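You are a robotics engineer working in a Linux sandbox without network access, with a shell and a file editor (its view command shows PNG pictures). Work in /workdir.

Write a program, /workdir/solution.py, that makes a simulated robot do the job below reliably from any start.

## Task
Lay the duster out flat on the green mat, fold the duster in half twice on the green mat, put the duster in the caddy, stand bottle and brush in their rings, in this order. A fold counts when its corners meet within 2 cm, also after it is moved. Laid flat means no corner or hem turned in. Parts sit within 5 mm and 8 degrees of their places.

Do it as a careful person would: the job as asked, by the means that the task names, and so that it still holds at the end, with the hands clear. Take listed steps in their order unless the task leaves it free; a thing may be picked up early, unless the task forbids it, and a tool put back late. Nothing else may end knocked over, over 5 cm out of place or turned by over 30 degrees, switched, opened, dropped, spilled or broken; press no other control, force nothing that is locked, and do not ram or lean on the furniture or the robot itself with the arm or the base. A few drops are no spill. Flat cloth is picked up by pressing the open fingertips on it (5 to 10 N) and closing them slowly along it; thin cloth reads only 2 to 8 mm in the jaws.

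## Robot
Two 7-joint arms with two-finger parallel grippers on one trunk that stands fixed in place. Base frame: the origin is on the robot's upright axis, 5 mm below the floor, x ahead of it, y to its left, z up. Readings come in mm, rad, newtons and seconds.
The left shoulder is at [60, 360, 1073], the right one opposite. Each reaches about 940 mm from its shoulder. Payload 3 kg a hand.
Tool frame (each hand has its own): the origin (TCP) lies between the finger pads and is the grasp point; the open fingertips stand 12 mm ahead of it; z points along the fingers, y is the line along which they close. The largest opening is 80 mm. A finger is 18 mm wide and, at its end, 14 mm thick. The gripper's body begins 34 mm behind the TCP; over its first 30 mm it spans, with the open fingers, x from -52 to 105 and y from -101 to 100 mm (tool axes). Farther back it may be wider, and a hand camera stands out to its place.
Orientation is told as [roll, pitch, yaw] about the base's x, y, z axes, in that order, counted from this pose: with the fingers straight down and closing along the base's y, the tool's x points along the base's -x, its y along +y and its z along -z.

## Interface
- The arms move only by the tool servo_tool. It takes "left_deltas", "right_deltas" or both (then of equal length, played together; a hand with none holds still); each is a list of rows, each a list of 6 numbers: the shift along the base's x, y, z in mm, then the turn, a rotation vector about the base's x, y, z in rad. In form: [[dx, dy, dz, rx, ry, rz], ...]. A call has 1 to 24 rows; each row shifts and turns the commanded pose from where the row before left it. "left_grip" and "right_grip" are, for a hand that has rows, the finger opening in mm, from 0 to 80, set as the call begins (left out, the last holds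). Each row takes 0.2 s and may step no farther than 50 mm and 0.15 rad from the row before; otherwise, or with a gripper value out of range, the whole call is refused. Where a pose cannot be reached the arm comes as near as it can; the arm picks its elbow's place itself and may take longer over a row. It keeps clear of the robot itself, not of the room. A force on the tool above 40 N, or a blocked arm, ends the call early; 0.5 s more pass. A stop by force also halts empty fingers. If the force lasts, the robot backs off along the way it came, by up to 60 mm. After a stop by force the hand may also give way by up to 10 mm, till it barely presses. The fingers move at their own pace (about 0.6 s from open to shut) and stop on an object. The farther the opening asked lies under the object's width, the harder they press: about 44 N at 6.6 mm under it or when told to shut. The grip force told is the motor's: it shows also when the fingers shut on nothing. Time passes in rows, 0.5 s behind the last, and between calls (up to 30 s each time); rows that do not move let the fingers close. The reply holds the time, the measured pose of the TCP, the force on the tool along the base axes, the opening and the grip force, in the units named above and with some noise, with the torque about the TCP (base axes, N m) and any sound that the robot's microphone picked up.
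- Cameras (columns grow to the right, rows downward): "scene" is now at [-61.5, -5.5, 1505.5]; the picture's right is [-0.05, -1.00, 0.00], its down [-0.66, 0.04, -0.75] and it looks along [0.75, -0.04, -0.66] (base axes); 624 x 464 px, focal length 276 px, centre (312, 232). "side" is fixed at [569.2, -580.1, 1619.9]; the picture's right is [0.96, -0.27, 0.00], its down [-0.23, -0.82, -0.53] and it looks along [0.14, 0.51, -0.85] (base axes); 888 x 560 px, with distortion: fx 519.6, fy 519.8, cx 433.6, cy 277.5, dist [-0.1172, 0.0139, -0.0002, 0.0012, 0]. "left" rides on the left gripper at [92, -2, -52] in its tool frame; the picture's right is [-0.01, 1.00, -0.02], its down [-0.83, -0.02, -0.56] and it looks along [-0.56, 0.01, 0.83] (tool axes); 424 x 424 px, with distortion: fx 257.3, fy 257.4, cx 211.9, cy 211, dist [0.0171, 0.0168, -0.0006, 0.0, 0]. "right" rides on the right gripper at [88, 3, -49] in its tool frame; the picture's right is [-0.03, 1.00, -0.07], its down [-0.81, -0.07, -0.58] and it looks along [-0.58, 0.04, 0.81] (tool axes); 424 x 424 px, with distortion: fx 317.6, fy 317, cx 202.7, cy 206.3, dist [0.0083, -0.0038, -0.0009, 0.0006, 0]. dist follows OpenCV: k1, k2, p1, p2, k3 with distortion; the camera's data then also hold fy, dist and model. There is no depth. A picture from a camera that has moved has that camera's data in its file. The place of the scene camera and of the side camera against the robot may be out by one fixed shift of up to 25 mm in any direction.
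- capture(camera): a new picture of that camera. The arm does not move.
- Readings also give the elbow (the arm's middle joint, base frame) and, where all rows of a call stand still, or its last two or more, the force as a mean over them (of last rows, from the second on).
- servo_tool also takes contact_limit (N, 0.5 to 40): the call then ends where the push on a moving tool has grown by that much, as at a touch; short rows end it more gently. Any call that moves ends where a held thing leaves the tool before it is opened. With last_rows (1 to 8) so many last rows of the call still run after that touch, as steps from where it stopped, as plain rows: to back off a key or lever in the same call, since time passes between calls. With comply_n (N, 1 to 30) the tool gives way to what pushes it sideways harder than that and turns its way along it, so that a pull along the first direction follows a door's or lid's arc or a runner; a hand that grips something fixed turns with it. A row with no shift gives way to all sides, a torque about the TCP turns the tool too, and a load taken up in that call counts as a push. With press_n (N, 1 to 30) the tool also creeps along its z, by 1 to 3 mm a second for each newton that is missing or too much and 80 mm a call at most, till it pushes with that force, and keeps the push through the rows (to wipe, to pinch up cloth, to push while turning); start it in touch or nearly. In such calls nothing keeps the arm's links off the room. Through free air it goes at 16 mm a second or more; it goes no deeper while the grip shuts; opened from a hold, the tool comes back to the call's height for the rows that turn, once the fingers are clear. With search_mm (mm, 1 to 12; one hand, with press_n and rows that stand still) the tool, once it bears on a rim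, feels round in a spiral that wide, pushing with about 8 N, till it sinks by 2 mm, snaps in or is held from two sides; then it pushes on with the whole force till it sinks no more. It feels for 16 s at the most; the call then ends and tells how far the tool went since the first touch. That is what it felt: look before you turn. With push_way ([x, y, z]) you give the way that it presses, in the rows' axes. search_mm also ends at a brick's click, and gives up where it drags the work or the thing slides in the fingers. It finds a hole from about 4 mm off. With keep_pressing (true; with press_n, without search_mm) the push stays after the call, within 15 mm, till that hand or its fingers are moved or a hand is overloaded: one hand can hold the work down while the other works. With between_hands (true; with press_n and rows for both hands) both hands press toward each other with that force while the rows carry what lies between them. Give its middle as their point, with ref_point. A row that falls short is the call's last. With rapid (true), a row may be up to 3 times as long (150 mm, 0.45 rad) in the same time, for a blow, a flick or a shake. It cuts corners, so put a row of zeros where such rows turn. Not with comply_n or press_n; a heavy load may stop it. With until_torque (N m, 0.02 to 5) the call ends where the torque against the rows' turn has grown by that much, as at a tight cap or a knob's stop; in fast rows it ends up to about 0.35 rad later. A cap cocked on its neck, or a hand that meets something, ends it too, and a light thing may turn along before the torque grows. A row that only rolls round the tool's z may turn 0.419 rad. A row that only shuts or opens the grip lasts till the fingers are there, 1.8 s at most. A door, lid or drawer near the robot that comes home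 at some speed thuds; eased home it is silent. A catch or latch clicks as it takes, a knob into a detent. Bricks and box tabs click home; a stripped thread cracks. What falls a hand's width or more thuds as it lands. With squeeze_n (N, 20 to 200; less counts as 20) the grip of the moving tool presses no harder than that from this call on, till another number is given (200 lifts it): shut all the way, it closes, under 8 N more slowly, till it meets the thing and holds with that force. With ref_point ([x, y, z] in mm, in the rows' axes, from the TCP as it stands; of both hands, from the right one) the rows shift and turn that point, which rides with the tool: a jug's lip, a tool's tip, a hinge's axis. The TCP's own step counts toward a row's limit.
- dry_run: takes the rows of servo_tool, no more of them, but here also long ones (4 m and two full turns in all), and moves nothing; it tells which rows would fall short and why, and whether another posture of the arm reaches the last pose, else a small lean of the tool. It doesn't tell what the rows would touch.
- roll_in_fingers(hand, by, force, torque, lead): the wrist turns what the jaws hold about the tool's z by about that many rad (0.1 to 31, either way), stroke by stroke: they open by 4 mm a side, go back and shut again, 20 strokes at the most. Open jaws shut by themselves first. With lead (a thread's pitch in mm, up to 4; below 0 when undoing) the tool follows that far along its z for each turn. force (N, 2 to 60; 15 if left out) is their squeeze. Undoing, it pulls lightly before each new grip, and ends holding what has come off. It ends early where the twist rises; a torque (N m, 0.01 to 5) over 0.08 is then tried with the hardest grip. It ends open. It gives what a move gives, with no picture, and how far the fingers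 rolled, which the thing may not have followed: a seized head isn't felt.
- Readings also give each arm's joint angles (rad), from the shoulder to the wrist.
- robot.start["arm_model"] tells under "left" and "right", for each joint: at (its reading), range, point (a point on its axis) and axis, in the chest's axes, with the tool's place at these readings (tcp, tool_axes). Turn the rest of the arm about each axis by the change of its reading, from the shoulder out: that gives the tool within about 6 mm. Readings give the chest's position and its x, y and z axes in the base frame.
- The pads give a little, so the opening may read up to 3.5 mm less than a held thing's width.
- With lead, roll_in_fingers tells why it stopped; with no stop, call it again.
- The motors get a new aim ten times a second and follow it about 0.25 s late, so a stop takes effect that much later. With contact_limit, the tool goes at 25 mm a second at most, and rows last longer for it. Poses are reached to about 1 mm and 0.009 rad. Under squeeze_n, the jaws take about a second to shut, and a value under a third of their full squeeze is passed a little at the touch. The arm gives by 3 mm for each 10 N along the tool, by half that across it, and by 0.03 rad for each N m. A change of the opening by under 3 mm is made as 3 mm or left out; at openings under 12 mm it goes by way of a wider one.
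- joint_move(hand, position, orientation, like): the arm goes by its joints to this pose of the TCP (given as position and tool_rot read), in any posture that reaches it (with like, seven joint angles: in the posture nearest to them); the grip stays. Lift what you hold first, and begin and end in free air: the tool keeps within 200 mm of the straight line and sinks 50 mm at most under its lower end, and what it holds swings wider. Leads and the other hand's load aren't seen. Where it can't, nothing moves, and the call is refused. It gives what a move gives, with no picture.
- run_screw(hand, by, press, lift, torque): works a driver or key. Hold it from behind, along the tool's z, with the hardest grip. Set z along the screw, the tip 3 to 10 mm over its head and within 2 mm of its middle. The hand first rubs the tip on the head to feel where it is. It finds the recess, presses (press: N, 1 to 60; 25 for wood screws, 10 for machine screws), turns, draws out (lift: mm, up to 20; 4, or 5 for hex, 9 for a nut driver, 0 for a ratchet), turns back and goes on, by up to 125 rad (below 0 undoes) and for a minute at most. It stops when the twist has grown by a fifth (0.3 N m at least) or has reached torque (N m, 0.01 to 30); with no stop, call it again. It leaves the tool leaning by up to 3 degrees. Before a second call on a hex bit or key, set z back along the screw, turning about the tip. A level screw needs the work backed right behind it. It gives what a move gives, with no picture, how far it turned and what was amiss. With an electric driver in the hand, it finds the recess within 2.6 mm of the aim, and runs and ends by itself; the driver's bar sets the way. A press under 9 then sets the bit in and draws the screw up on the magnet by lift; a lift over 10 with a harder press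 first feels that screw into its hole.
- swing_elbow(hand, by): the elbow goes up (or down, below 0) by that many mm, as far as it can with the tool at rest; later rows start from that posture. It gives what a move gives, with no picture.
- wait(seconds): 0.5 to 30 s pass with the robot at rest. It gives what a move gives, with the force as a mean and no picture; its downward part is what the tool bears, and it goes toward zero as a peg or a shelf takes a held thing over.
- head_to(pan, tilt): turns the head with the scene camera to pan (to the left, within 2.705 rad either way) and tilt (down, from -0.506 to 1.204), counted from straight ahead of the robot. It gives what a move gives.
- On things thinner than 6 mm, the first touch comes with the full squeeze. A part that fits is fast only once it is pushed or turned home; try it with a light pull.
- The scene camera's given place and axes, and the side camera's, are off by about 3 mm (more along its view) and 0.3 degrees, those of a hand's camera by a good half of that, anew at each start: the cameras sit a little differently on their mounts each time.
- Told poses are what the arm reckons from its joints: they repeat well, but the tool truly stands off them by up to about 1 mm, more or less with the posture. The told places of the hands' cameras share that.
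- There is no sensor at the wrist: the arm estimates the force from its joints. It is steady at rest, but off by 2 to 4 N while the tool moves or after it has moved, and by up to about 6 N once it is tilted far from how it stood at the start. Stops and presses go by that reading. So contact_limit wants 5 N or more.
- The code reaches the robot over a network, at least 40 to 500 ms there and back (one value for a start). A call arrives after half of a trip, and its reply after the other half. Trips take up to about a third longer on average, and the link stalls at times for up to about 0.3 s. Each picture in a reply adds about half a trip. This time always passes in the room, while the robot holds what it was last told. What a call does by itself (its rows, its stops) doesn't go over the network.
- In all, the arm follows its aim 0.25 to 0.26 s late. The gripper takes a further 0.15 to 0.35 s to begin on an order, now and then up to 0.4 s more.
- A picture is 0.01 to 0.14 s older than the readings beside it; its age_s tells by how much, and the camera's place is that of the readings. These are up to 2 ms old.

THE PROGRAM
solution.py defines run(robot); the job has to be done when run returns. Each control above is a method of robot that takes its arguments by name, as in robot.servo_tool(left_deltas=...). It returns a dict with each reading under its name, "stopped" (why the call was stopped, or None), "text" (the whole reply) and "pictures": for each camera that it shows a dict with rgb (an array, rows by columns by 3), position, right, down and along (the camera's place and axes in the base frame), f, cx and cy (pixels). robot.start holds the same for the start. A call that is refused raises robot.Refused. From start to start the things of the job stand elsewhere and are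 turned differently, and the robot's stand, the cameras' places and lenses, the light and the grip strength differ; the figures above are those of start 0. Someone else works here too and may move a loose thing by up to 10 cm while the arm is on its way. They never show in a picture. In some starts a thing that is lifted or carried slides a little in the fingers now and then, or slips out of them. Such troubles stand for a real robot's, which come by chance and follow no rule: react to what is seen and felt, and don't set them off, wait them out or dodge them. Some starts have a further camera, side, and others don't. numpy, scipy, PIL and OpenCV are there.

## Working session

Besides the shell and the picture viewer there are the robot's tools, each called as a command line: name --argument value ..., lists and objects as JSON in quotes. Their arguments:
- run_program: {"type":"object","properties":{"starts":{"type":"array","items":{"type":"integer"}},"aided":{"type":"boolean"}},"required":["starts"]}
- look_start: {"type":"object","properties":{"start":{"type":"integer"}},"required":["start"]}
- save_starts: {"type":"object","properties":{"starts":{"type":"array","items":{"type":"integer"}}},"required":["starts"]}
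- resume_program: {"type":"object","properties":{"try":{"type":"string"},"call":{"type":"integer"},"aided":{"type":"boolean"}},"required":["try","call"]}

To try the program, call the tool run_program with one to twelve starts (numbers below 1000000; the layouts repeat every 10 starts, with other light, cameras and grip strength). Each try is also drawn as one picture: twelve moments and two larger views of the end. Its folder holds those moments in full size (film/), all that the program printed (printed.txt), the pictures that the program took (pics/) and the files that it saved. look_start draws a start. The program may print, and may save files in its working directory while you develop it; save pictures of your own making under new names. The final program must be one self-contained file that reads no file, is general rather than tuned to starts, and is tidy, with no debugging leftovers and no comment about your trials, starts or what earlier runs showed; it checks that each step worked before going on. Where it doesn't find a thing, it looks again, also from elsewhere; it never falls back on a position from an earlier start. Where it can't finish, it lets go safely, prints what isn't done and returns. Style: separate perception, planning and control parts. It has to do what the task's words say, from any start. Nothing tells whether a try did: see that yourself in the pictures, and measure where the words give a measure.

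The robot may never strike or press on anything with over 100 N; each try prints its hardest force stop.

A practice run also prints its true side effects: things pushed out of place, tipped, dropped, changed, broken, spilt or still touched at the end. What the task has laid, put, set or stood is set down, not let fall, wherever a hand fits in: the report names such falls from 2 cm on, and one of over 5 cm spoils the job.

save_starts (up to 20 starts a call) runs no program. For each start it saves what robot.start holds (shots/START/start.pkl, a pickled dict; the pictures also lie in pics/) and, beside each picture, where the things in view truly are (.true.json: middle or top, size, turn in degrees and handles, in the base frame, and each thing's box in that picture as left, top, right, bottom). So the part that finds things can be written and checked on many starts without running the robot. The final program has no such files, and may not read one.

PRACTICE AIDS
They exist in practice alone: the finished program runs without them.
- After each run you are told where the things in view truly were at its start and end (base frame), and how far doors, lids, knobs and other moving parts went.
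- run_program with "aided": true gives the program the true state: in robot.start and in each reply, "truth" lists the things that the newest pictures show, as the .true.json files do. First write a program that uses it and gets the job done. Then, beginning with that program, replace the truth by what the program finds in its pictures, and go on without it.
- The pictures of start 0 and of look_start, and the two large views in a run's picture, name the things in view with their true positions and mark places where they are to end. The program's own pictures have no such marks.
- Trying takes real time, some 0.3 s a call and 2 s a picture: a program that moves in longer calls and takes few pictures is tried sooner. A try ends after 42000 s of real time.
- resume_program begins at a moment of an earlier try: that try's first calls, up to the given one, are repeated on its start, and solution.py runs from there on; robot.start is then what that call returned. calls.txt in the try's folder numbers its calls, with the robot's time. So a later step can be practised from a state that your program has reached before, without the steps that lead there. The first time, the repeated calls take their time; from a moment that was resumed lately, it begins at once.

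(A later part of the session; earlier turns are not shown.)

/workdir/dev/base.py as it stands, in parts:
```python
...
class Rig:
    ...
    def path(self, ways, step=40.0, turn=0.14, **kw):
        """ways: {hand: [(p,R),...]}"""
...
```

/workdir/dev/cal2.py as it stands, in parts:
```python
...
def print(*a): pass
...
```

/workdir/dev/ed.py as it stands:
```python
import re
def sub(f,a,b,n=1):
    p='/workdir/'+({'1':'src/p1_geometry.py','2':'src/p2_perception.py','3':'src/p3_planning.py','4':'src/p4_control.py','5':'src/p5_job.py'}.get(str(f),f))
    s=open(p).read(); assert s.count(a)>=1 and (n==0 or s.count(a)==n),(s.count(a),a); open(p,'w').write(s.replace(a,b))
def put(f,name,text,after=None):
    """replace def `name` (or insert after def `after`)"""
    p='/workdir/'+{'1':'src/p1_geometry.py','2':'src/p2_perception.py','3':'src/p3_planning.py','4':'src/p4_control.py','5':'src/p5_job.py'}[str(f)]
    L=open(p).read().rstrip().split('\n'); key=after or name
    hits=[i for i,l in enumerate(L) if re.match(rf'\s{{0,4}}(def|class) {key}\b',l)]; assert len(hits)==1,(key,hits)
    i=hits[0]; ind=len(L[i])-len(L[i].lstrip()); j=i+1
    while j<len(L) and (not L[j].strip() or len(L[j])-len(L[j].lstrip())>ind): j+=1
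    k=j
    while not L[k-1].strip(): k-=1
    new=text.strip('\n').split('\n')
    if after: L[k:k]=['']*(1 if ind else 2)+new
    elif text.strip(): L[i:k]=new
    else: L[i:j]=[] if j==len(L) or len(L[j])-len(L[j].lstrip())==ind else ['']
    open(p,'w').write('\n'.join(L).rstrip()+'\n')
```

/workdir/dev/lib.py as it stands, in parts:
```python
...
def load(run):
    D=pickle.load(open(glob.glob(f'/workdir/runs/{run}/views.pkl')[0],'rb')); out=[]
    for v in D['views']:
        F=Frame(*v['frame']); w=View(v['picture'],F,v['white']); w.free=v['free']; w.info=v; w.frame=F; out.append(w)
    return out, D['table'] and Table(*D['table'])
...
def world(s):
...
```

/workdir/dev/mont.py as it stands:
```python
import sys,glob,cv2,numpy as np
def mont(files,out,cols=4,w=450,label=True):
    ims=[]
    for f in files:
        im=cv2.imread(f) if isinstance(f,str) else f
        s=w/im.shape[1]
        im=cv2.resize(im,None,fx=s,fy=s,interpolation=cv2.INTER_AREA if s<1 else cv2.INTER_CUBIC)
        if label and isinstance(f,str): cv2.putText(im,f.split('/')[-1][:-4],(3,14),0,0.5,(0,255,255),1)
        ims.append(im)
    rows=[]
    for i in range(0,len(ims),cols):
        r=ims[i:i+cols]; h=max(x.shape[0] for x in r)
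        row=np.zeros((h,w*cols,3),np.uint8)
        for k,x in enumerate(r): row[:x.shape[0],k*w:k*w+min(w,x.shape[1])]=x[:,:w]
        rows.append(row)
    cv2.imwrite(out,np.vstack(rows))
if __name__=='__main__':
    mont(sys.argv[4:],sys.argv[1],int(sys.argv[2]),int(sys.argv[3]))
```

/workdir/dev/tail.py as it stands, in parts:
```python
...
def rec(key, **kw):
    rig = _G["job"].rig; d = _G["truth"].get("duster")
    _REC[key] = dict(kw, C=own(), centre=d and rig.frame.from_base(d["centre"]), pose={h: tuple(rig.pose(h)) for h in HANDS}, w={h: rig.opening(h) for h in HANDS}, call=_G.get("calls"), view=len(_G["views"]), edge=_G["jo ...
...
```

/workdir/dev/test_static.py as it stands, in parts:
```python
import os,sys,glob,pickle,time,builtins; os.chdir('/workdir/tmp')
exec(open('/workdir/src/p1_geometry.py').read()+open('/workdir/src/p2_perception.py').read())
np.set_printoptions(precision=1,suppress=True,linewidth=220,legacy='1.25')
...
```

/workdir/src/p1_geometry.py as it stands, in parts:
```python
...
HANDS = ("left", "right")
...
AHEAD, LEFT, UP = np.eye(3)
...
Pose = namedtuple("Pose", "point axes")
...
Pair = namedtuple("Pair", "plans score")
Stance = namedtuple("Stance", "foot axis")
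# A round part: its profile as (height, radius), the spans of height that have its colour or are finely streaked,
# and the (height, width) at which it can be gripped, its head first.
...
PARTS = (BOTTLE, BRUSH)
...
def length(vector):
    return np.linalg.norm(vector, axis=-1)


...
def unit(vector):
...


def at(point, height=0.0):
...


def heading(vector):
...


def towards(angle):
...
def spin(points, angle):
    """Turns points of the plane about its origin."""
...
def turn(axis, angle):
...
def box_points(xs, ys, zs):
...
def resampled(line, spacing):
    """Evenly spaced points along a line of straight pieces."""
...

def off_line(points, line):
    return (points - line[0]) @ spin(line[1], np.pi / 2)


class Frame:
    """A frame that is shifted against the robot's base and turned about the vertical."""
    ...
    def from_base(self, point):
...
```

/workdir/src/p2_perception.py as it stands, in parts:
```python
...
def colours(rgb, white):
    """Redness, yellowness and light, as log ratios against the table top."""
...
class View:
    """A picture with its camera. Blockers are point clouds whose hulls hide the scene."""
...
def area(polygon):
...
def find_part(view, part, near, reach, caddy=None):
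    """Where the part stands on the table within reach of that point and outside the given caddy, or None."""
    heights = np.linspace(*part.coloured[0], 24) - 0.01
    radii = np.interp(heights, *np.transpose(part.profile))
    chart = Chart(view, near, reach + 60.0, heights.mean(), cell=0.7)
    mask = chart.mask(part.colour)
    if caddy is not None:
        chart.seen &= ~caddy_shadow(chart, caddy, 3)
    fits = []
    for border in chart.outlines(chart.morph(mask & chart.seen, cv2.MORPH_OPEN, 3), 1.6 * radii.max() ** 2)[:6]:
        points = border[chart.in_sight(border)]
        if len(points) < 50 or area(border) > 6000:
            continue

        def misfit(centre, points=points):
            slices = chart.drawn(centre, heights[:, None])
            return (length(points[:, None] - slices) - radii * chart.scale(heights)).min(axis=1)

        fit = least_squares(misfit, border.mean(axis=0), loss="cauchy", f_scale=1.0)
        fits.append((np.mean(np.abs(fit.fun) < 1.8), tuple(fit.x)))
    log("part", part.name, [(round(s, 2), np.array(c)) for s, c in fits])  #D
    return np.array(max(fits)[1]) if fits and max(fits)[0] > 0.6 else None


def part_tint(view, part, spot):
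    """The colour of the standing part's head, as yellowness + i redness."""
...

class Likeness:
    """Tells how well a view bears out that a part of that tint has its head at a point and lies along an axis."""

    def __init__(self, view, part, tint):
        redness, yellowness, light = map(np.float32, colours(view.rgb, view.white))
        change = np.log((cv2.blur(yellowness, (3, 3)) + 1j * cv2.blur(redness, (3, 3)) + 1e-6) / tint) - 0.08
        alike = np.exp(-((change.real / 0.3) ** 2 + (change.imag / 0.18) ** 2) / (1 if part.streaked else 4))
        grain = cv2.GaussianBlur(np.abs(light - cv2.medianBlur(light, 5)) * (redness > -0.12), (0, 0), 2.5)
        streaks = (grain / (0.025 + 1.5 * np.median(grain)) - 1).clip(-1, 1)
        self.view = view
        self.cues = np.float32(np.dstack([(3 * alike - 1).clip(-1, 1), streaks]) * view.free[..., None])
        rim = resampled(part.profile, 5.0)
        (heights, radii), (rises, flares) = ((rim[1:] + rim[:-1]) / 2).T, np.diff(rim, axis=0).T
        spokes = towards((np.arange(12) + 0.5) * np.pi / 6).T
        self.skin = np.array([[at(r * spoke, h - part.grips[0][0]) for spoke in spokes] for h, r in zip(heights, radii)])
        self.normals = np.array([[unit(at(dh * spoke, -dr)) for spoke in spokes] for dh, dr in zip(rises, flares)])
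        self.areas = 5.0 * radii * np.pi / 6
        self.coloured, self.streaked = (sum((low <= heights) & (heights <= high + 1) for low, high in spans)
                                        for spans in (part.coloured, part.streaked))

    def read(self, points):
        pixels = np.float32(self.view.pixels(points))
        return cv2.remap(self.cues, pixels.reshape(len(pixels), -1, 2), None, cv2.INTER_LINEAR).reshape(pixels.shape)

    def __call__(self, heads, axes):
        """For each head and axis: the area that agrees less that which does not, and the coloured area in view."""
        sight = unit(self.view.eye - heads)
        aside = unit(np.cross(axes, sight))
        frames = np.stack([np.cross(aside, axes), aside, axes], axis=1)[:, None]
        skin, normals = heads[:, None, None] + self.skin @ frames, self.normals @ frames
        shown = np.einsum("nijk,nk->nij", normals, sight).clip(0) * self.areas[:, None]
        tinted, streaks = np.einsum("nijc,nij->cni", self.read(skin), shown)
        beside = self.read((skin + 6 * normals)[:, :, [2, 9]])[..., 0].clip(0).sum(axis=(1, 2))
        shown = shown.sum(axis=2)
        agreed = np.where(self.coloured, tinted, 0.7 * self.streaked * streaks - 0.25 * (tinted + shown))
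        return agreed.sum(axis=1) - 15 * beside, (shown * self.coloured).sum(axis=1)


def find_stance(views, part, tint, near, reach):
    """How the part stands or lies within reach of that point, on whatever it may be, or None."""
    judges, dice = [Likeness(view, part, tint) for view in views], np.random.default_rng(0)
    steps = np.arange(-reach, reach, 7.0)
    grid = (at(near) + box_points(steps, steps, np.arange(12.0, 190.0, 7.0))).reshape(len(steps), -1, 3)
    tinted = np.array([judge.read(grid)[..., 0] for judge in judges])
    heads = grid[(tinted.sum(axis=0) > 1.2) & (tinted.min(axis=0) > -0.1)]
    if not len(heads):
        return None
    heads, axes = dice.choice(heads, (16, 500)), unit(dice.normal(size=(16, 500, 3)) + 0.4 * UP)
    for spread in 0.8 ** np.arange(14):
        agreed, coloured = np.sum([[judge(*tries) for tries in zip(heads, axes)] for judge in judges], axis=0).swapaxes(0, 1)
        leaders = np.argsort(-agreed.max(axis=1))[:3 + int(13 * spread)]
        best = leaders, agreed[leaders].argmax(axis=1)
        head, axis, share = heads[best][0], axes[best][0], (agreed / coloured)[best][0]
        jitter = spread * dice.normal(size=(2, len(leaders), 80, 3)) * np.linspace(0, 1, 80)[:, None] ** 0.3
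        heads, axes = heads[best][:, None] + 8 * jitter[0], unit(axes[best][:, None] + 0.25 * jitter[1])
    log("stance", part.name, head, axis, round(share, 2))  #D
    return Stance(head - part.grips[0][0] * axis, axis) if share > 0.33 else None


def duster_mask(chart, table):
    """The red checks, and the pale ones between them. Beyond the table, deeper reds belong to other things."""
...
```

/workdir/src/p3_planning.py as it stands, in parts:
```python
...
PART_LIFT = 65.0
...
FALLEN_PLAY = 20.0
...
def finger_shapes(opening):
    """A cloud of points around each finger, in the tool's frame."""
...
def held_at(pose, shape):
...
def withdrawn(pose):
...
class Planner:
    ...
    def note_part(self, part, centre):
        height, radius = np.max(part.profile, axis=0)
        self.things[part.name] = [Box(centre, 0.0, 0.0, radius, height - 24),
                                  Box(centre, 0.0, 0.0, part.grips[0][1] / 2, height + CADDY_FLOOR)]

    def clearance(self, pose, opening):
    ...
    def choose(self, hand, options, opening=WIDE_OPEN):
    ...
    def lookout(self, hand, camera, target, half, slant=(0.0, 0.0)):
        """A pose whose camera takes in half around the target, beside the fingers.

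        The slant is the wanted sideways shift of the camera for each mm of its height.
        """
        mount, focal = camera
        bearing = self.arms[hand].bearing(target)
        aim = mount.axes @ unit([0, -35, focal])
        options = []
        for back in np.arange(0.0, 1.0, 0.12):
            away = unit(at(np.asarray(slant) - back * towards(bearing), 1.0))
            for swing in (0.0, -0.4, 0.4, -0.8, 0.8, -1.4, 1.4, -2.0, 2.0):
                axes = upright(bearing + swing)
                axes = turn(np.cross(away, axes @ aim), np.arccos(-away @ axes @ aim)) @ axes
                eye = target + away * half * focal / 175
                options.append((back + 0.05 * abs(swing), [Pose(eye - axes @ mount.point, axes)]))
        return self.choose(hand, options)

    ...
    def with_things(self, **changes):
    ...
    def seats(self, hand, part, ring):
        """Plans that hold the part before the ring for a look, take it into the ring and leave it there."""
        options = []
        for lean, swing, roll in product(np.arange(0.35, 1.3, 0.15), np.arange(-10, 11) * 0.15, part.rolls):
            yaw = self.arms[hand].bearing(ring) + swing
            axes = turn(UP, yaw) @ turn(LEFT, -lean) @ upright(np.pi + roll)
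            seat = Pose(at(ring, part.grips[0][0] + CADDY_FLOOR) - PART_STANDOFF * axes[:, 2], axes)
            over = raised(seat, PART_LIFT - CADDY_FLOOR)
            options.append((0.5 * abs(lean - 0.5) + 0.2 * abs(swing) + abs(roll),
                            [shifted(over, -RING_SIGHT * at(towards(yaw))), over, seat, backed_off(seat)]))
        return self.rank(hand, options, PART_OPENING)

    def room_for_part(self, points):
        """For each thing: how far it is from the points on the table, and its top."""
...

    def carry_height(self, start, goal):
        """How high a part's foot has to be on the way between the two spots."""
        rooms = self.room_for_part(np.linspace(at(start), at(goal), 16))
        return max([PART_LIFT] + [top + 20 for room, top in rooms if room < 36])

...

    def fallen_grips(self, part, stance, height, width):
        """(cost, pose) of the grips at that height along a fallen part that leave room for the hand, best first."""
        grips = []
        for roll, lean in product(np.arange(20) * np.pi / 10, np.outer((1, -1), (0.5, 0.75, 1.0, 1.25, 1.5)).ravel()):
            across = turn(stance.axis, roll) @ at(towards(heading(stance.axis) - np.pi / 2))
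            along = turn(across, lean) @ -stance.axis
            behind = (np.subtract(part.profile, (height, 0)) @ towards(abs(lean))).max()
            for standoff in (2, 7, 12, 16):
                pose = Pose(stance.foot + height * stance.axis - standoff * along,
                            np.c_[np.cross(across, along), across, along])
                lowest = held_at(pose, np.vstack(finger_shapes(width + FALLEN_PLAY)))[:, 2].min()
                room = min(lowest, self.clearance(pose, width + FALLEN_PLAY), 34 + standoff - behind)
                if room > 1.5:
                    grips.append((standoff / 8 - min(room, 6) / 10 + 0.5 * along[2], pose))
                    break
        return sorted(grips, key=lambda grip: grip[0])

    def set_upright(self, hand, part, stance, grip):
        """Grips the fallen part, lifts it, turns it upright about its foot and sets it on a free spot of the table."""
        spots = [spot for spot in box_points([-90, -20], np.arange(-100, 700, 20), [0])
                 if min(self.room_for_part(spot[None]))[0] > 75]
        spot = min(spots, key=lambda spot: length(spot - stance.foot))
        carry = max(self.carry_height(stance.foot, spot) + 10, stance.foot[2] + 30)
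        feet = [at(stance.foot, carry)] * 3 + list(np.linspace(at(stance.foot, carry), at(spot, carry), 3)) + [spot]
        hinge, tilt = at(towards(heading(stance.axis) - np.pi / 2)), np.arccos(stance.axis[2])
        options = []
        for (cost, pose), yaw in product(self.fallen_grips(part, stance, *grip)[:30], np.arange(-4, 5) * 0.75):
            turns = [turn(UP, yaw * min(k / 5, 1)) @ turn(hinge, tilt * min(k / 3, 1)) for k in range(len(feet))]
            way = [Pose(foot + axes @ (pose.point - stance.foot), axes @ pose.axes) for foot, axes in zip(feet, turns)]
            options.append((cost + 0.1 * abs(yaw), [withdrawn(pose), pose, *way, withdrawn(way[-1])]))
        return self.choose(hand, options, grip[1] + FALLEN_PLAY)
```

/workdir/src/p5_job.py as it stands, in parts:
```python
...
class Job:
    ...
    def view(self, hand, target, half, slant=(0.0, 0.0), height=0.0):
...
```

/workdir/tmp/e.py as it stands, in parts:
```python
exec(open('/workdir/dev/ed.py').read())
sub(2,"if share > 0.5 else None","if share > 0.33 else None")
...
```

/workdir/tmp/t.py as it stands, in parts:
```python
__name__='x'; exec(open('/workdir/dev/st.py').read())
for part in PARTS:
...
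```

```bash
cd /workdir && cat dev/st.py; ls runs/043_start47/pics | grep png | tr '\n' ' '; echo; ls runs/043_start80/pics | grep png | tr '\n' ' '; echo;  ls runs/043_start45/pics | grep png | tr '\n' ' '
```

```text
exec(open('/workdir/dev/lib.py').read())
NAME={'bottle':'shelf cleaner bottle','brush':'round shelf brush'}
def log(*a): global last; last=a
def draw(v,part,st,size=150):
    im=v.picture['rgb'][...,::-1].copy(); c=np.array([212,180])
    if st:
        w=unit(np.cross(st.axis,v.eye-st.foot)); P=np.array([st.foot+h*st.axis+k*r*w for k in(1,-1) for h,r in part.profile[::k]])
        cv2.polylines(im,[np.int32(v.pixels(P))],True,(0,255,0),1); c=np.int32(v.pixels(P.mean(0))).clip(110,314)
    return cv2.resize(im[c[1]-110:c[1]+110,c[0]-110:c[0]+110],(size,size),interpolation=cv2.INTER_AREA)
if __name__=='__main__':
  rows=[]
  for part in PARTS:
    ims=[]
    for s in range(80,90):
        V,T=load(f'042_start{s}'); R=pickle.load(open(f'/workdir/runs/042_start{s}/rec.pkl','rb')); n=R['drop_'+part.name]['view']
        tr=lambda v:(v.frame.from_base(v.info['truth'][NAME[part.name]]['centre']),v.info['truth'][NAME[part.name]]['tilt'])
        tint=part_tint(V[n-5],part,tr(V[n-5])[0][:2]); c,tilt=tr(V[n-1]); o=[]
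        for views in (V[n-3:n],V[n-2:n],[V[n-4],V[n-1]]):
            t=time.time(); st=find_stance(views,part,tint,c[:2]+30,250); t=time.time()-t
            o.append(f"{last[-1]:.2f} "+('None' if st is None else f"{(st.foot+st.axis*part.profile[-1][0]/2-c).round().astype(int).tolist()} {np.degrees(np.arccos(st.axis[2]))-tilt:+.0f}"))
            if len(views)==3: ims.append(draw(V[n-2],part,st))
        print(s,part.name,' | '.join(o),f'{t:.1f}s')
    rows.append(np.hstack(ims))
  cv2.imwrite('/workdir/tmp/m.png',np.vstack(rows))
000_left.png 000_right.png 000_scene.png 000_side.png 005_scene.png 006_right.png 009_right.png 011_right.png 022_scene.png 023_left.png 025_left.png 029_scene.png 031_left.png 034_left.png 036_left.png 038_left.png 042_left.png 045_left.png 047_left.png 049_left.png 053_left.png 055_left.png 058_left.png 061_left.png 063_left.png 067_left.png 070_left.png 072_left.png 074_left.png 077_left.png 079_left.png 081_left.png 084_left.png 086_left.png 088_left.png 091_left.png 093_left.png 095_left.png 098_left.png 100_left.png 104_left.png 107_scene.png 109_left.png 111_left.png 113_left.png 116_left.png 118_left.png 129_scene.png 131_left.png 133_left.png 135_left.png 138_left.png 140_left.png 142_left.png 144_left.png 147_left.png 149_left.png 151_left.png 153_left.png 156_left.png 158_left.png 160_left.png 163_left.png 166_left.png 168_left.png 171_left.png 173_left.png 175_left.png 177_left.png 179_left.png 182_left.png 184_left.png 186_left.png 188_left.png 190_left.png 193_left.png 195_left.png 197_left.png 200_left.png 
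000_left.png 000_right.png 000_scene.png 000_side.png 005_scene.png 006_right.png 009_right.png 011_right.png 022_scene.png 023_left.png 025_left.png 029_scene.png 031_left.png 034_left.png 036_left.png 040_left.png 042_left.png 046_left.png 051_left.png 062_scene.png 064_left.png 067_left.png 069_left.png 071_left.png 075_left.png 077_left.png 080_left.png 082_left.png 085_left.png 089_left.png 092_left.png 094_left.png 098_left.png 101_left.png 103_left.png 105_left.png 108_left.png 110_left.png 114_left.png 118_left.png 120_left.png 122_left.png 125_left.png 127_left.png 129_left.png 133_left.png 136_left.png 138_left.png 142_scene.png 144_left.png 146_left.png 148_left.png 151_left.png 154_left.png 159_left.png 167_scene.png 169_left.png 171_left.png 173_left.png 175_left.png 
000_left.png 000_right.png 000_scene.png 000_side.png 005_scene.png 006_right.png 008_right.png 011_right.png 021_scene.png 022_left.png 025_left.png 029_scene.png 031_left.png 034_left.png 037_left.png 039_left.png 041_left.png 045_left.png 056_scene.png 059_left.png 061_left.png 064_left.png 068_left.png 071_left.png 073_left.png 075_left.png 083_scene.png 085_left.png 088_left.png 090_left.png 092_left.png 098_scene.png 100_left.png 102_left.png 105_left.png 107_left.png 113_scene.png 115_left.png 117_left.png 119_left.png 122_left.png 128_scene.png 130_left.png 132_left.png 135_left.png 137_left.png 143_scene.png 145_left.png 147_left.png 149_left.png 152_left.png 157_scene.png 159_left.png 161_left.png 163_left.png 165_left.png 171_scene.png 173_left.png 175_left.png 177_left.png 179_left.png 185_scene.png 187_left.png 189_left.png 191_left.png 193_left.png 199_scene.png 201_left.png 203_left.png 205_left.png 207_left.png 213_scene.png 215_left.png 217_left.png 219_left.png 221_left.png 227_scene.png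 229_left.png 231_left.png 233_left.png 235_left.png 239_left.png 244_left.png 253_scene.png 255_left.png 257_left.png 259_left.png 262_left.png 
```

```bash
cd /workdir && R=runs/043_start; python dev/mont.py tmp/m.png 3 424 ${R}47/pics/036_left.png ${R}80/pics/069_left.png ${R}80/pics/071_left.png ${R}45/pics/071_left.png ${R}45/pics/073_left.png ${R}47/pics/142_left.png; tail -5 runs/043_start43/log.txt | cut -c1-200
```

```text
    raise LinAlgError("SVD did not converge")
numpy.linalg.LinAlgError: SVD did not converge

[  39/ 44.9] END calls 27
```

View /workdir/tmp/m.png

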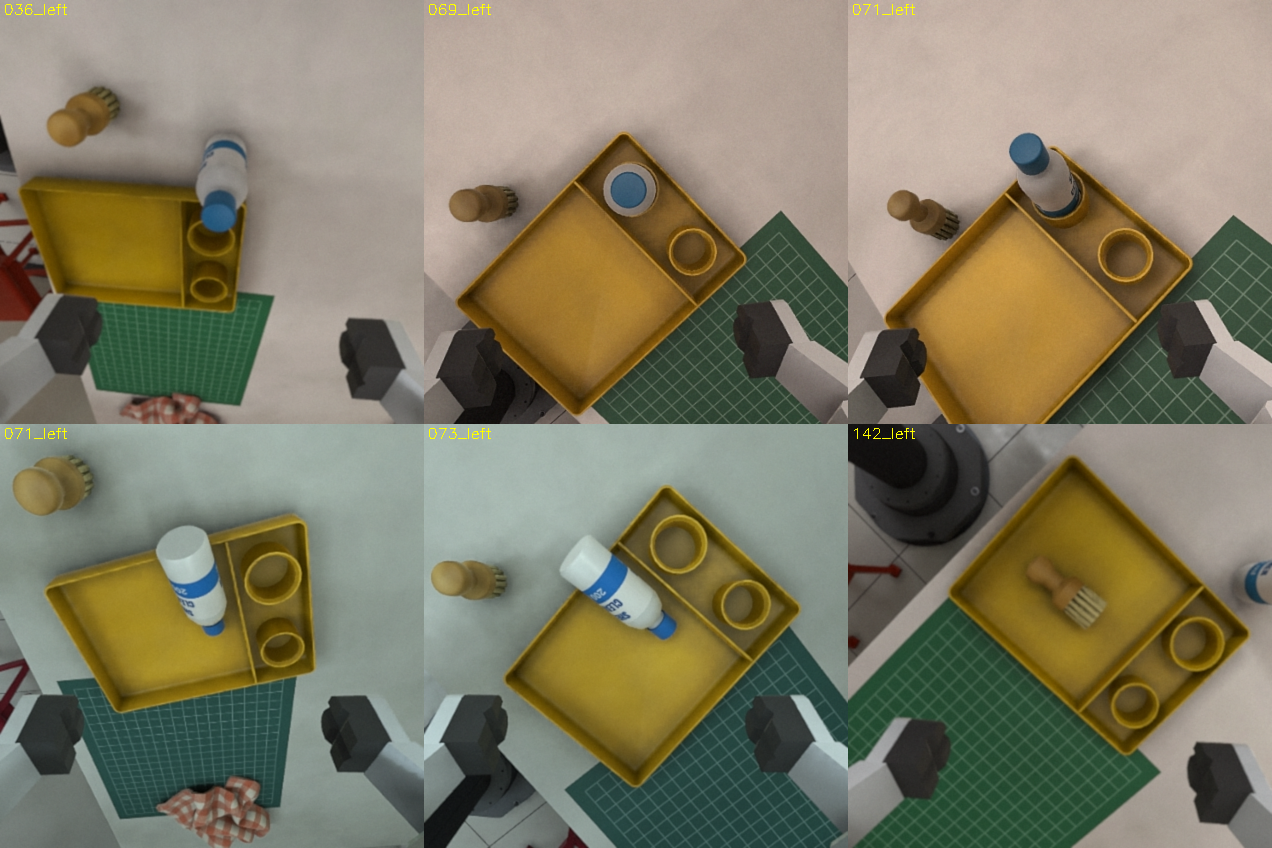

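```bash
cd /workdir && cat > dev/mkset.py <<'E'
# collects (views, part, tint, near, truth) cases for the stance finder
exec(open('/workdir/dev/lib.py').read())
import re
NAME={'bottle':'shelf cleaner bottle','brush':'round shelf brush'}
def tr(v,part):
    t=v.info['truth'][NAME[part.name]]; return v.frame.from_base(t['centre']),t['tilt']
def pack(v): return dict(picture=v.picture,frame=v.info['frame'],white=v.white,free=v.free)
cases=[]
for s in range(80,90):
    V,T=load(f'042_start{s}'); R=pickle.load(open(f'/workdir/runs/042_start{s}/rec.pkl','rb'))
    for part in PARTS:
        n=R['drop_'+part.name]['view']; tint=part_tint(V[n-5],part,tr(V[n-5],part)[0][:2]); c,tilt=tr(V[n-1],part)
        cases.append(dict(tag=f'42.{s}',part=part.name,tint=tint,near=c[:2]+20,views=[pack(v) for v in V[n-3:n]],c=c,tilt=tilt))
for d in sorted(glob.glob('/workdir/runs/043_*')):
    s=d.split('start')[1]; V,T=load(os.path.basename(d)); last=0; tints={}
    for l in open(d+'/log.txt'):
        m=re.match(r'\[ *\d+/ *([\d.]+)\] +(.*)',l)
        if not m: continue
        t,x=float(m[1]),m[2]
        if x.startswith('part ') and '(' in x:
            part={p.name:p for p in PARTS}[x.split()[1]]; v=[v for v in V if v.info['t']<=t+.06][-1]
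            tints.setdefault(part,part_tint(v,part,tr(v,part)[0][:2]))
        if x.startswith(('part ','caddy')): last=t
        if x.startswith('stance'): cur={p.name:p for p in PARTS}[x.split()[1]]
        if x.startswith('TRUE part'):
            near=np.array(re.search(r'\[(.*?)\]',x)[1].split(),float); vs=[v for v in V if last+.06<v.info['t']<=t+.06 and v.info['camera']=='left'][-3:]; last=t
            if not vs: continue
            c,tilt=tr(vs[-1],cur)
            if sum(k['tag']==f'43.{s}' and k['part']==cur.name and length(k['near']-near)<10 for k in cases)>=1: continue
            cases.append(dict(tag=f'43.{s}',part=cur.name,tint=tints[cur],near=near,views=[pack(v) for v in vs],c=c,tilt=tilt))
pickle.dump(cases,open('/workdir/tmp/stances.pkl','wb')); print(len(cases))
E
python dev/mkset.py; nproc
python - <<'E'
exec(open('/workdir/dev/ed.py').read())
sub(3,"np.arccos(-away @ axes @ aim)) @ axes","np.arccos(min(1.0, -away @ axes @ aim))) @ axes")
put(2,'Likeness','''
class Likeness:
    """Tells how well a view bears out that a part of that tint has its head at a point and lies along an axis."""

    def __init__(self, view, part, tint):
        redness, yellowness, light = map(np.float32, colours(view.rgb, view.white))
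        change = np.log((cv2.blur(yellowness, (3, 3)) + 1j * cv2.blur(redness, (3, 3)) + 1e-6) / tint) - 0.08
        alike = np.exp(-((change.real / 0.3) ** 2 + (change.imag / 0.18) ** 2) / (1 if part.streaked else 4))
        grain = cv2.GaussianBlur(np.abs(light - cv2.medianBlur(light, 5)) * (redness > -0.12), (0, 0), 2.5)
        streaks = (grain / (0.025 + 1.5 * np.median(grain)) - 1).clip(-1, 1)
        self.view = view
        self.cues = np.float32(np.dstack([(3 * alike - 1).clip(-1, 1), streaks]) * view.free[..., None])
        rim = resampled(part.profile, 5.0)
        (heights, radii), (rises, flares) = ((rim[1:] + rim[:-1]) / 2).T, np.diff(rim, axis=0).T
        spokes = towards((np.arange(12) + 0.5) * np.pi / 6).T
        self.skin = np.array([[at(r * spoke, h) for spoke in spokes] for h, r in zip(heights - part.head, radii)])
        self.normals = np.array([[unit(at(dh * spoke, -dr)) for spoke in spokes] for dh, dr in zip(rises, flares)])
        self.areas = 5.0 * radii * np.pi / 6
        self.coloured, self.streaked, self.top = (sum((low <= heights) & (heights <= high + 1) for low, high in spans)
                                                  for spans in (part.coloured, part.streaked, part.coloured[:1]))

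    def read(self, points):
        pixels = np.float32(self.view.pixels(points))
        return cv2.remap(self.cues, pixels.reshape(len(pixels), -1, 2), None, cv2.INTER_LINEAR).reshape(pixels.shape)

    def __call__(self, heads, axes):
        """For each head and axis: the area that agrees less that which does not, the same of the top, and its area."""
        sight = unit(self.view.eye - heads)
        aside = unit(np.cross(axes, sight))
        frames = np.stack([np.cross(aside, axes), aside, axes], axis=1)[:, None]
        skin, normals = heads[:, None, None] + self.skin @ frames, self.normals @ frames
        shown = np.einsum("nijk,nk->nij", normals, sight).clip(0) * self.areas[:, None]
        tinted, streaks = np.einsum("nijc,nij->cni", self.read(skin), shown)
        beside = self.read((skin + 6 * normals)[:, :, [2, 9]])[..., 0].clip(0).sum(axis=2)
        shown = shown.sum(axis=2)
        agreed = np.where(self.coloured, tinted, 0.7 * self.streaked * streaks - 0.25 * (tinted + shown)) - 15 * beside
        sunk = (-3 - skin[..., 2].min(axis=(1, 2))).clip(0)
        return agreed.sum(axis=1) - 25 * sunk, agreed @ self.top - 25 * sunk, shown @ self.top
''')
put(2,'find_stance','''
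def find_stance(views, part, tint, near, reach):
    """How the part stands or lies within reach of that point, on whatever it may be, or None."""
    judges, dice = [Likeness(view, part, tint) for view in views], np.random.default_rng(0)
    steps = np.arange(-reach, reach, 7.0)
    grid = (at(near) + box_points(steps, steps, np.arange(12.0, 190.0, 7.0))).reshape(len(steps), -1, 3)
    tinted = np.array([judge.read(grid)[..., 0] for judge in judges])
    heads = grid[(tinted.sum(axis=0) > 1.2) & (tinted.min(axis=0) > -0.1)]
    if not len(heads):
        return None
    heads, axes = dice.choice(heads, (16, 500)), unit(dice.normal(size=(16, 500, 3)) + 0.4 * UP)
    for spread in 0.8 ** np.arange(14):
        verdicts = [[judge(*tries) for tries in zip(heads, axes)] for judge in judges]
        agreed, top_agreed, top_area = np.sum(verdicts, axis=0).swapaxes(0, 1)
        leaders = np.argsort(-agreed.max(axis=1))[:3 + int(13 * spread)]
        best = leaders, agreed[leaders].argmax(axis=1)
        head, axis, share = heads[best][0], axes[best][0], (top_agreed / top_area)[best][0]
        jitter = spread * dice.normal(size=(2, len(leaders), 80, 3)) * np.linspace(0, 1, 80)[:, None] ** 0.3
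        heads, axes = heads[best][:, None] + 8 * jitter[0], unit(axes[best][:, None] + 0.25 * jitter[1])
    log("stance", part.name, head, axis, round(share, 2))  #D
    return Stance(head - part.head * axis, head, axis) if share > 0.33 else None
''')
sub(1,'Stance = namedtuple("Stance", "foot axis")','Stance = namedtuple("Stance", "foot head axis")')
s=open('/workdir/src/p1_geometry.py').read()
a=s.index('# A round part'); b=s.index('PARTS = ')
s=s[:a]+'''# A round part: its profile as (height, radius), the spans of height that have its colour (the top first) or are
# finely streaked, the height of its head, the other heights at which it can be gripped, and how the hand may roll.
Part = namedtuple("Part", "name colour profile coloured streaked head grips rolls")

BOTTLE = Part("bottle", "blue",
              ((0, 0), (0, 24.5), (98, 24.5), (108, 20), (116, 11), (119, 11), (120, 12.3), (142, 13.5), (142, 0)),
              ((120, 142), (27, 47)), (), 132.0, (82.0, 58.0, 34.0), (0.0,))
BRUSH = Part("brush", "wood",
             ((0, 0), (0, 20), (30, 21), (46, 21), (54, 11), (68, 11), (78, 16.5), (89, 16), (95, 9), (96, 0)),
             ((30, 95),), ((1, 29),), 82.0, (38.0, 14.0), (0.0, -0.3, 0.3))
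'''+s[b:]
open('/workdir/src/p1_geometry.py','w').write(s)
put(1,'x','''
def girth(part, height):
    """How wide the part is at that height."""
    return 2 * np.interp(height, *np.transpose(part.profile))
''',after='off_line')
sub(2,"radii = np.interp(heights, *np.transpose(part.profile))","radii = girth(part, heights) / 2")
sub(2,"part.grips[0][0]","part.head",0)
sub(3,"part.grips[0][0]","part.head",0)
sub(3,"part.grips[0][1] / 2","girth(part, part.head) / 2")
E
cat > dev/st.py <<'E'
exec(open('/workdir/dev/lib.py').read())
from multiprocessing import Pool
def log(*a): global last; last=a
def unpack(v):
    w=View(v['picture'],Frame(*v['frame']),v['white']); w.free=v['free']; return w
def draw(v,part,head,axis,size=150):
    im=v.picture['rgb'][...,::-1].copy(); foot=head-part.head*axis
    w=unit(np.cross(axis,v.eye-foot)); P=np.array([foot+h*axis+k*r*w for k in(1,-1) for h,r in part.profile[::k]])
    cv2.polylines(im,[np.int32(v.pixels(P))],True,(0,255,0),1); c=np.int32(v.pixels(P.mean(0))).clip(90,334)
    return cv2.resize(im[c[1]-90:c[1]+90,c[0]-90:c[0]+90],(size,size),interpolation=cv2.INTER_AREA)
CASES=[c for f in sorted(glob.glob('/workdir/tmp/stances*.pkl')) for c in pickle.load(open(f,'rb'))]
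def one(i):
    global last; last=None; k=CASES[i]; part={p.name:p for p in PARTS}[k['part']]
    find_stance([unpack(v) for v in k['views']],part,k['tint'],k['near'],260.)
    if last is None: return None
    _,_,head,axis,share=last; c=head+axis*(part.profile[-1][0]/2-part.head)
    return share,c-k['c'],np.degrees(np.arccos(axis[2]))-k['tilt'],head,axis
if __name__=='__main__':
    cv2.setNumThreads(0); R=Pool(4).map(one,range(len(CASES))); pickle.dump(R,open('/workdir/tmp/st_res.pkl','wb'))
    for name in('bottle','brush'):
        G={'aimed':[],'aside':[],'false':[],'missed':[]}
        for i,(k,r) in enumerate(zip(CASES,R)):
            if k['part']!=name: continue
            d=length(k['near']-k['c'][:2])
            if r is None or length(r[1])>30:
                if d<150: G['missed'].append((d,f"#{i} {k['tag']} d{d:.0f}"))
                if r: G['false'].append((-r[0],f"{r[0]}#{i}"))
            else: G['aimed' if d<70 else 'aside'].append((r[0],f"{r[0]}#{i}/{length(r[1]):.0f}mm{r[2]:+.0f}"))
        for g in G: print(name,g,len(G[g]),*[x[1] for x in sorted(G[g])[:10]])
        E=sorted([(round(length(r[1])),round(r[2]),i) for i,(k,r) in enumerate(zip(CASES,R)) if r and k['part']==name and length(k['near']-k['c'][:2])<70])[::-1]; print('  worst',E[:6],'median',E[len(E)//2])
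E
time OMP_NUM_THREADS=1 python dev/st.py
```

```text
136
2
bottle aimed 27 0.62#4/6mm+2 0.62#8/4mm-1 0.64#16/1mm+0 0.66#45/1mm+1 0.66#93/8mm+3 0.72#10/5mm+1 0.74#0/5mm+0 0.74#60/3mm+1 0.75#124/3mm+1 0.8#2/3mm+1
bottle aside 26 -0.46#24/28mm+146 0.16#38/6mm+4 0.3#62/2mm+4 0.38#26/6mm+3 0.39#54/5mm+2 0.51#110/5mm+4 0.51#44/4mm-0 0.59#126/4mm+4 0.61#63/3mm+2 0.71#85/3mm+4
bottle false 11 0.43#101 0.14#64 0.1#108 0.1#83 0.06#84 0.02#96 -0.03#52 -0.05#99 -0.1#131 -0.15#128
bottle missed 0
  worst [(8, 3, 93), (6, 2, 4), (6, 0, 92), (5, 1, 125), (5, 1, 10), (5, 0, 0)] median (3, 1, 20)
brush aimed 31 0.29#90/4mm+4 0.31#91/3mm+5 0.35#73/5mm+0 0.37#71/6mm+4 0.49#31/4mm+1 0.5#103/6mm+5 0.52#47/4mm+3 0.54#102/4mm+0 0.58#123/6mm+3 0.58#13/2mm-0
brush aside 4 0.12#77/9mm-7 0.19#72/14mm-0 0.39#70/5mm+3 0.51#120/4mm+5
brush false 6 0.32#118 0.28#117 0.17#115 0.06#116 -0.22#119 -0.81#76
brush missed 0
  worst [(6, 5, 103), (6, 4, 71), (6, 3, 123), (6, -1, 5), (5, 5, 121), (5, 1, 134)] median (4, 1, 15)
real	2m25.597s
user	3m57.847s
sys	0m46.094s
```

```bash
cd /workdir && cat > dev/stv.py <<'E'
__name__='x'; exec(open('/workdir/dev/st.py').read())
R=pickle.load(open('/workdir/tmp/st_res.pkl','rb')); cols=[]
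for i in map(int,sys.argv[1:]):
    k=CASES[i]; part={p.name:p for p in PARTS}[k['part']]; ims=[]
    for v in k['views']:
        v=unpack(v); ims.append(draw(v,part,*R[i][3:]))
    v=unpack(k['views'][-1]); L=Likeness(v,part,k['tint']); v.picture=dict(v.picture,rgb=np.uint8(np.dstack([L.cues[...,0],L.cues[...,0],L.cues[...,1]])*127+127)); 
    ims+=[np.zeros_like(ims[0])]*(3-len(ims))+[draw(v,part,*R[i][3:])]
    im=np.vstack(ims); cv2.putText(im,f"#{i} {R[i][0]}",(2,12),0,.45,(255,255,255)); cols.append(im); print(i,k['tag'],np.round(k['tint'],2),R[i][3],R[i][4])
cv2.imwrite('/workdir/tmp/m.png',np.hstack(cols))
E
python dev/stv.py 101 64 90 91 73 118 117 115 13
```

```text
101 43.49 (-0.34-0.59j) [123.88 365.79 122.31] [-0.22 -0.49  0.85]
64 43.47 (-0.33-0.61j) [ 44.57 489.69  62.69] [ 0.6  -0.42 -0.68]
90 43.48 (0.29+0.28j) [-69.35 281.21  19.34] [-0.69 -0.72 -0.08]
91 43.48 (0.29+0.28j) [-67.84 279.81  18.63] [-0.67 -0.74 -0.11]
73 43.47 (0.57+0.21j) [-125.01  278.67   21.31] [-0.99 -0.12 -0.02]
118 43.52 (0.39+0.16j) [ -3.1  335.81  84.85] [-0.51 -0.44  0.74]
117 43.52 (0.39+0.16j) [-21.64 345.56  81.92] [-0.78 -0.33  0.53]
115 43.52 (0.39+0.16j) [-17.62 306.04  70.62] [-0.07  0.74  0.67]
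13 42.86 (0.24+0.18j) [-26.16 368.71 105.76] [0.03 0.   1.  ]
```

View /workdir/tmp/m.png

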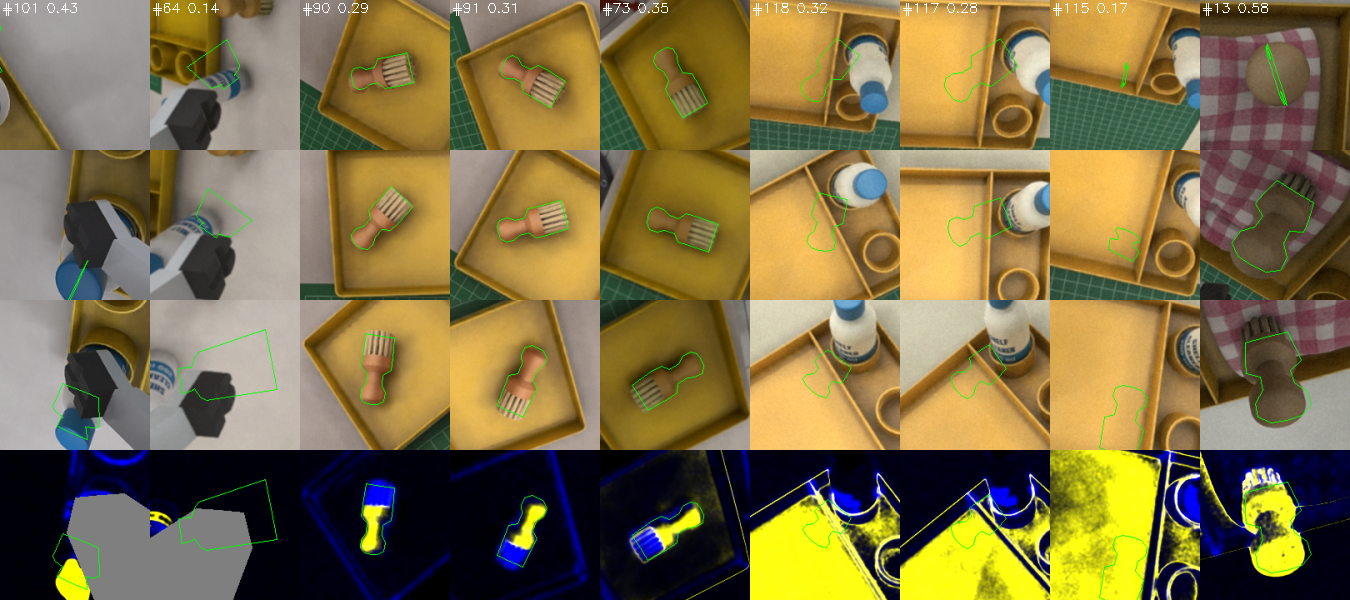

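```bash
cd /workdir && python - <<'E'
exec(open('/workdir/dev/ed.py').read())
put(3,'fallen_grips','''
    def fallen_grips(self, part, stance, height):
        """(cost, pose) of the grips at that height along a fallen part that leave room for the hand, best first."""
        grips, opening = [], girth(part, height) + FALLEN_PLAY
        for roll, lean in product(np.arange(20) * np.pi / 10, np.outer((1, -1), np.arange(0.5, 2.6, 0.25)).ravel()):
            across = turn(stance.axis, roll) @ at(towards(heading(stance.axis) - np.pi / 2))
            along = turn(across, lean) @ -stance.axis
            behind = (np.subtract(part.profile, (height, 0)) @ towards(abs(lean))).max()
            for standoff in (2, 7, 12, 16):
                pose = Pose(stance.foot + height * stance.axis - standoff * along,
                            np.c_[np.cross(across, along), across, along])
                lowest = held_at(pose, np.vstack(finger_shapes(opening)))[:, 2].min()
                room = min(lowest, self.clearance(pose, opening), 34 + standoff - behind)
                if room > 1.5:
                    grips.append((standoff / 8 - min(room, 6) / 10 + 0.5 * along[2], pose))
                    break
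        return sorted(grips, key=lambda grip: grip[0])
''')
E
grep -n "grips\[" src/*.py; python - <<'E'
exec(open('/workdir/dev/lib.py').read())
R=pickle.load(open('/workdir/tmp/st_res.pkl','rb')); C=pickle.load(open('/workdir/tmp/stances.pkl','rb'))
for i,(k,r) in enumerate(zip(C,R)):
    if r and k['tilt']>10 and length(k['near']-k['c'][:2])<70 or k['tag'][:2]=='42': print(i,k['tag'],k['part'],r[3].round(),r[4],k['tilt'])
E
```

```text
src/p5_job.py:171:                self.spots[part] = (stance.foot + part.grips[0][0] / 2 * stance.axis)[:2]
src/p5_job.py:323:        goals = np.array([(edge - SHEET.overhang, grips[hand] + SIDE[hand] * SHEET_INSET) for hand in HANDS])
src/p5_job.py:329:            hems = [near_hem(quad.outline, grips[hand]) for hand in HANDS]
src/p5_job.py:482:                self.grip_part(plan.hand, part, part.grips[0][1])
0 42.80 bottle [ 58. 513. 126.] [-0. -0.  1.] 0
1 42.80 brush [ 30. 290.  47.] [ 0.77 -0.63  0.12] 87
2 42.81 bottle [-78. 344.  22.] [-0.92 -0.34 -0.19] 100
3 42.81 brush [127. 220.  49.] [ 0.24 -0.93  0.27] 73
4 42.82 bottle [ 82. 430.  68.] [0.93 0.3  0.19] 77
5 42.82 brush [-55. 322.  47.] [-0.86  0.41  0.29] 74
6 42.83 bottle [ 15. 401. 165.] [0.01 0.   1.  ] 0
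7 42.83 brush [-73. 359.  45.] [ 0.16 -0.93  0.33] 68
8 42.84 bottle [321. 572.  24.] [ 0.89 -0.46  0.01] 90
9 42.84 brush [-25. 407. 117.] [-0.03  0.04  1.  ] 0
10 42.85 bottle [-95. 354.  31.] [-0.97 -0.21 -0.1 ] 95
11 42.85 brush [-32. 485.  14.] [-0.12  0.99 -0.09] 91
12 42.86 bottle [ 78. 681.  21.] [0.97 0.23 0.01] 90
13 42.86 brush [-26. 369. 106.] [0.03 0.   1.  ] 2
14 42.87 bottle [-159.  320.   39.] [-0.99 -0.13 -0.06] 91
15 42.87 brush [-47. 413.  42.] [-0.14  0.99  0.02] 88
16 42.88 bottle [ 78. 227.  33.] [ 0.03 -1.   -0.09] 95
17 42.88 brush [-70. 466.  82.] [0.02 0.01 1.  ] 0
18 42.89 bottle [ 59. 448. 132.] [-0.    0.02  1.  ] 0
19 42.89 brush [  2. 590.  20.] [ 0.1   0.99 -0.01] 91
45 43.45 bottle [ 56. 302.  20.] [ 0.2  -0.9  -0.38] 112
71 43.47 brush [-124.  281.   26.] [-0.99 -0.12 -0.09] 91
73 43.47 brush [-125.  279.   21.] [-0.99 -0.12 -0.02] 91
90 43.48 brush [-69. 281.  19.] [-0.69 -0.72 -0.08] 91
91 43.48 brush [-68. 280.  19.] [-0.67 -0.74 -0.11] 91
121 43.52 brush [-215.  811.   13.] [-0.98 -0.17 -0.11] 91
```

```bash
cd /workdir && python - <<'E'
exec(open('/workdir/dev/ed.py').read())
put(3,'carry_height','''
    def carry_height(self, start, goal, radius=36.0):
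        """How high a part that takes up that radius has to be on the way between the two spots."""
        rooms = self.room_for_part(np.linspace(at(start), at(goal), 16))
        return max([PART_LIFT] + [top + 20 for room, top in rooms if room < radius])
''')
put(3,'set_upright','''
    def set_aside(self, hand, part, stance, height, lying):
        """Grips the fallen part at that height, turns it upright or level and takes it to a free spot of the table."""
        size, radius = lying * np.max(part.profile, axis=0)
        pivot = stance.foot + size / 2 * stance.axis
        spots = [spot for spot in box_points([-90, -20], np.arange(-100, 700, 20), [radius])
                 if min(self.room_for_part(spot[None]))[0] > 75 + size / 3]
        spot = min(spots, key=lambda spot: length(spot - pivot))
        carry = max(self.carry_height(pivot, spot, 36 + size / 2) + radius + 10, pivot[2] + 45)
        way = [at(pivot, carry)] * 3 + list(np.linspace(at(pivot, carry), at(spot, carry), 3)) + [spot]
        hinge, tilt = at(towards(heading(stance.axis) - np.pi / 2)), np.arccos(stance.axis[2]) - lying * np.pi / 2
        options = []
        for (cost, grip), yaw in product(self.fallen_grips(part, stance, height, lying)[:30], np.arange(-4, 5) * 0.75):
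            turns = [turn(UP, yaw * min(k / 5, 1)) @ turn(hinge, tilt * min(k / 3, 1)) for k in range(len(way))]
            poses = [Pose(point + axes @ (grip.point - pivot), axes @ grip.axes) for point, axes in zip(way, turns)]
            options.append((cost + 0.1 * abs(yaw) + abs(turns[-1] @ stance.axis)[1],
                            [withdrawn(grip), grip, *poses, withdrawn(poses[-1])]))
        return self.choose(hand, options, girth(part, height) + FALLEN_PLAY)
''')
sub(3,"def fallen_grips(self, part, stance, height):","def fallen_grips(self, part, stance, height, any_lean):")
sub(3,'''        for roll, lean in product(np.arange(20) * np.pi / 10, np.outer((1, -1), np.arange(0.5, 2.6, 0.25)).ravel()):
''','''        leans = np.arange(0.5, 2.8 if any_lean else 1.6, 0.25)
        for roll, lean in product(np.arange(20) * np.pi / 10, np.r_[leans, -leans]):
''')
E
cat > dev/fp.py <<'E'
exec(open('/workdir/dev/lib.py').read())
R=pickle.load(open('/workdir/tmp/st_res.pkl','rb')); C=pickle.load(open('/workdir/tmp/stances.pkl','rb'))
for i in map(int,sys.argv[1:]):
    k,r=C[i],R[i]; part={p.name:p for p in PARTS}[k['part']]; P,cad,parts,F=world(int(k['tag'][3:])%10)
    if part is BRUSH and i%4==3: P.note_part(BOTTLE,cad.rings[0].centre)
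    elif part is BRUSH: P.note_part(BOTTLE,cad.rings[0].centre)
    P=P.with_things(**{part.name:[]}); st=Stance(r[3]-part.head*r[4],r[3],r[4]); o=[]; t=time.time()
    for lying in (False,True):
        for h in (part.head,*part.grips):
            g=P.fallen_grips(part,st,h,lying); s=f"{h:.0f}:{len(g)}"
            for hand in HANDS if g else ():
                with suppress(Setback):
                    p=P.set_aside(hand,part,st,h,lying); s+=f"{hand[0]}{p.score:.1f}s{length(p.poses[1].point-st.foot-h*st.axis):.0f}"; break
            o.append(s)
        o.append('|')
    print(i,part.name,spin(r[3][:2]-cad.centre,-cad.yaw).round(),round(r[3][2]),*o,f'{time.time()-t:.0f}s',flush=True)
E
OMP_NUM_THREADS=1 python dev/fp.py 1 2 3 4 5 6 7 8 9 & OMP_NUM_THREADS=1 python dev/fp.py 10 11 12 13 14 15 16 19 45 121; wait
```

```text
1 brush [ 69. -18.] 47 82:2 38:0 14:4 | 82:2 38:5l-0.7s12 14:20l1.1s2 | 8s
10 bottle [-114.   80.] 31 132:2 82:4 58:4 34:6 | 132:4l-0.7s16 82:6l-0.2s12 58:12l0.2s12 34:28l1.7s2 | 11s
2 bottle [-115.   77.] 22 132:0 82:1l-0.2s12 58:4l-0.4s16 34:4l-0.8s16 | 132:0 82:3l-0.6s12 58:8l-0.2s12 34:14l0.4s7 | 8s
11 brush [-30. 198.] 14 82:10l1.7s2 38:14l1.2s2 14:12 | 82:16l1.7s2 38:26l2.1s2 14:21l1.8s2 | 10s
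3 brush [  35. -110.] 49 82:36l0.8s2 38:14 14:2 | 82:38l0.8s2 38:17l-0.2s12 14:2l-1.0s16 | 9s
12 bottle [103. 356.] 21 132:22 82:18 58:12 34:12 | 132:28l-0.1s16 82:24l2.1s2 58:24l2.1s2 34:26l2.1s2 | 16s
4 bottle [114. 115.] 68 132:60l2.1s2 82:29 58:17 34:10 | 132:72l1.6s2 82:37l2.0s2 58:23l1.6s2 34:16l1.4s2 | 15s
13 brush [-1. 44.] 106 82:115l2.2s2 38:40l1.1s2 14:0 | 82:123l1.1s2 38:40l1.4s2 14:0 | 8s
5 brush [-21.   4.] 47 82:32l1.7s2 38:18l-0.3s12 14:0 | 82:37l1.9s2 38:18l-0.2s12 14:0 | 7s
14 bottle [-120.   30.] 39 132:28l1.7s2 82:18l1.7s2 58:12l1.4s2 34:12l-0.5s16 | 132:34l1.6s2 82:24l1.9s2 58:24l1.8s2 34:30l1.7s2 | 14s
6 bottle [ 47. 102.] 165 132:200l2.2s2 82:86l1.5s2 58:28l0.6s7 34:16l-0.7s16 | 132:238l0.9s2 82:96l1.6s2 58:28l1.2s2 34:16l-0.2s7 | 12s
15 brush [ -3. 116.] 42 82:25l0.8s7 38:17l0.2s12 14:4 | 82:29l1.0s2 38:17l0.3s12 14:8l-0.3s12 | 10s
7 brush [-50.  97.] 45 82:18l0.5s7 38:26l1.3s2 14:12 | 82:20l0.6s7 38:38l1.6s2 14:22l2.0s2 | 11s
16 bottle [ 37. -85.] 33 132:4l-0.1s12 82:8l0.1s12 58:8l0.5s12 34:8l-0.7s16 | 132:6l-0.3s12 82:12l0.1s12 58:16l0.3s7 34:21l0.7s7 | 10s
19 brush [-37. 277.] 20 82:18l2.2s2 38:17 14:12 | 82:24l2.0s2 38:31l2.1s2 14:26l2.1s2 | 11s
8 bottle [428. 115.] 24 132:26 82:18 58:12 34:12 | 132:32 82:24 58:24 34:28 | 20s
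45 bottle [25.  2.] 20 132:0 82:6 58:8 34:12 | 132:0 82:10l0.2s12 58:22l1.1s2 34:40l1.6s2 | 11s
9 brush [ 45. 106.] 117 82:143l2.2s2 38:60l1.3s2 14:9 | 82:151 38:60 14:9 | 13s
121 brush [-189.  490.] 13 82:10l1.4s7 38:12l1.1s2 14:12 | 82:16l1.5s7 38:28l2.1s2 14:32l2.1s2 | 10s
```

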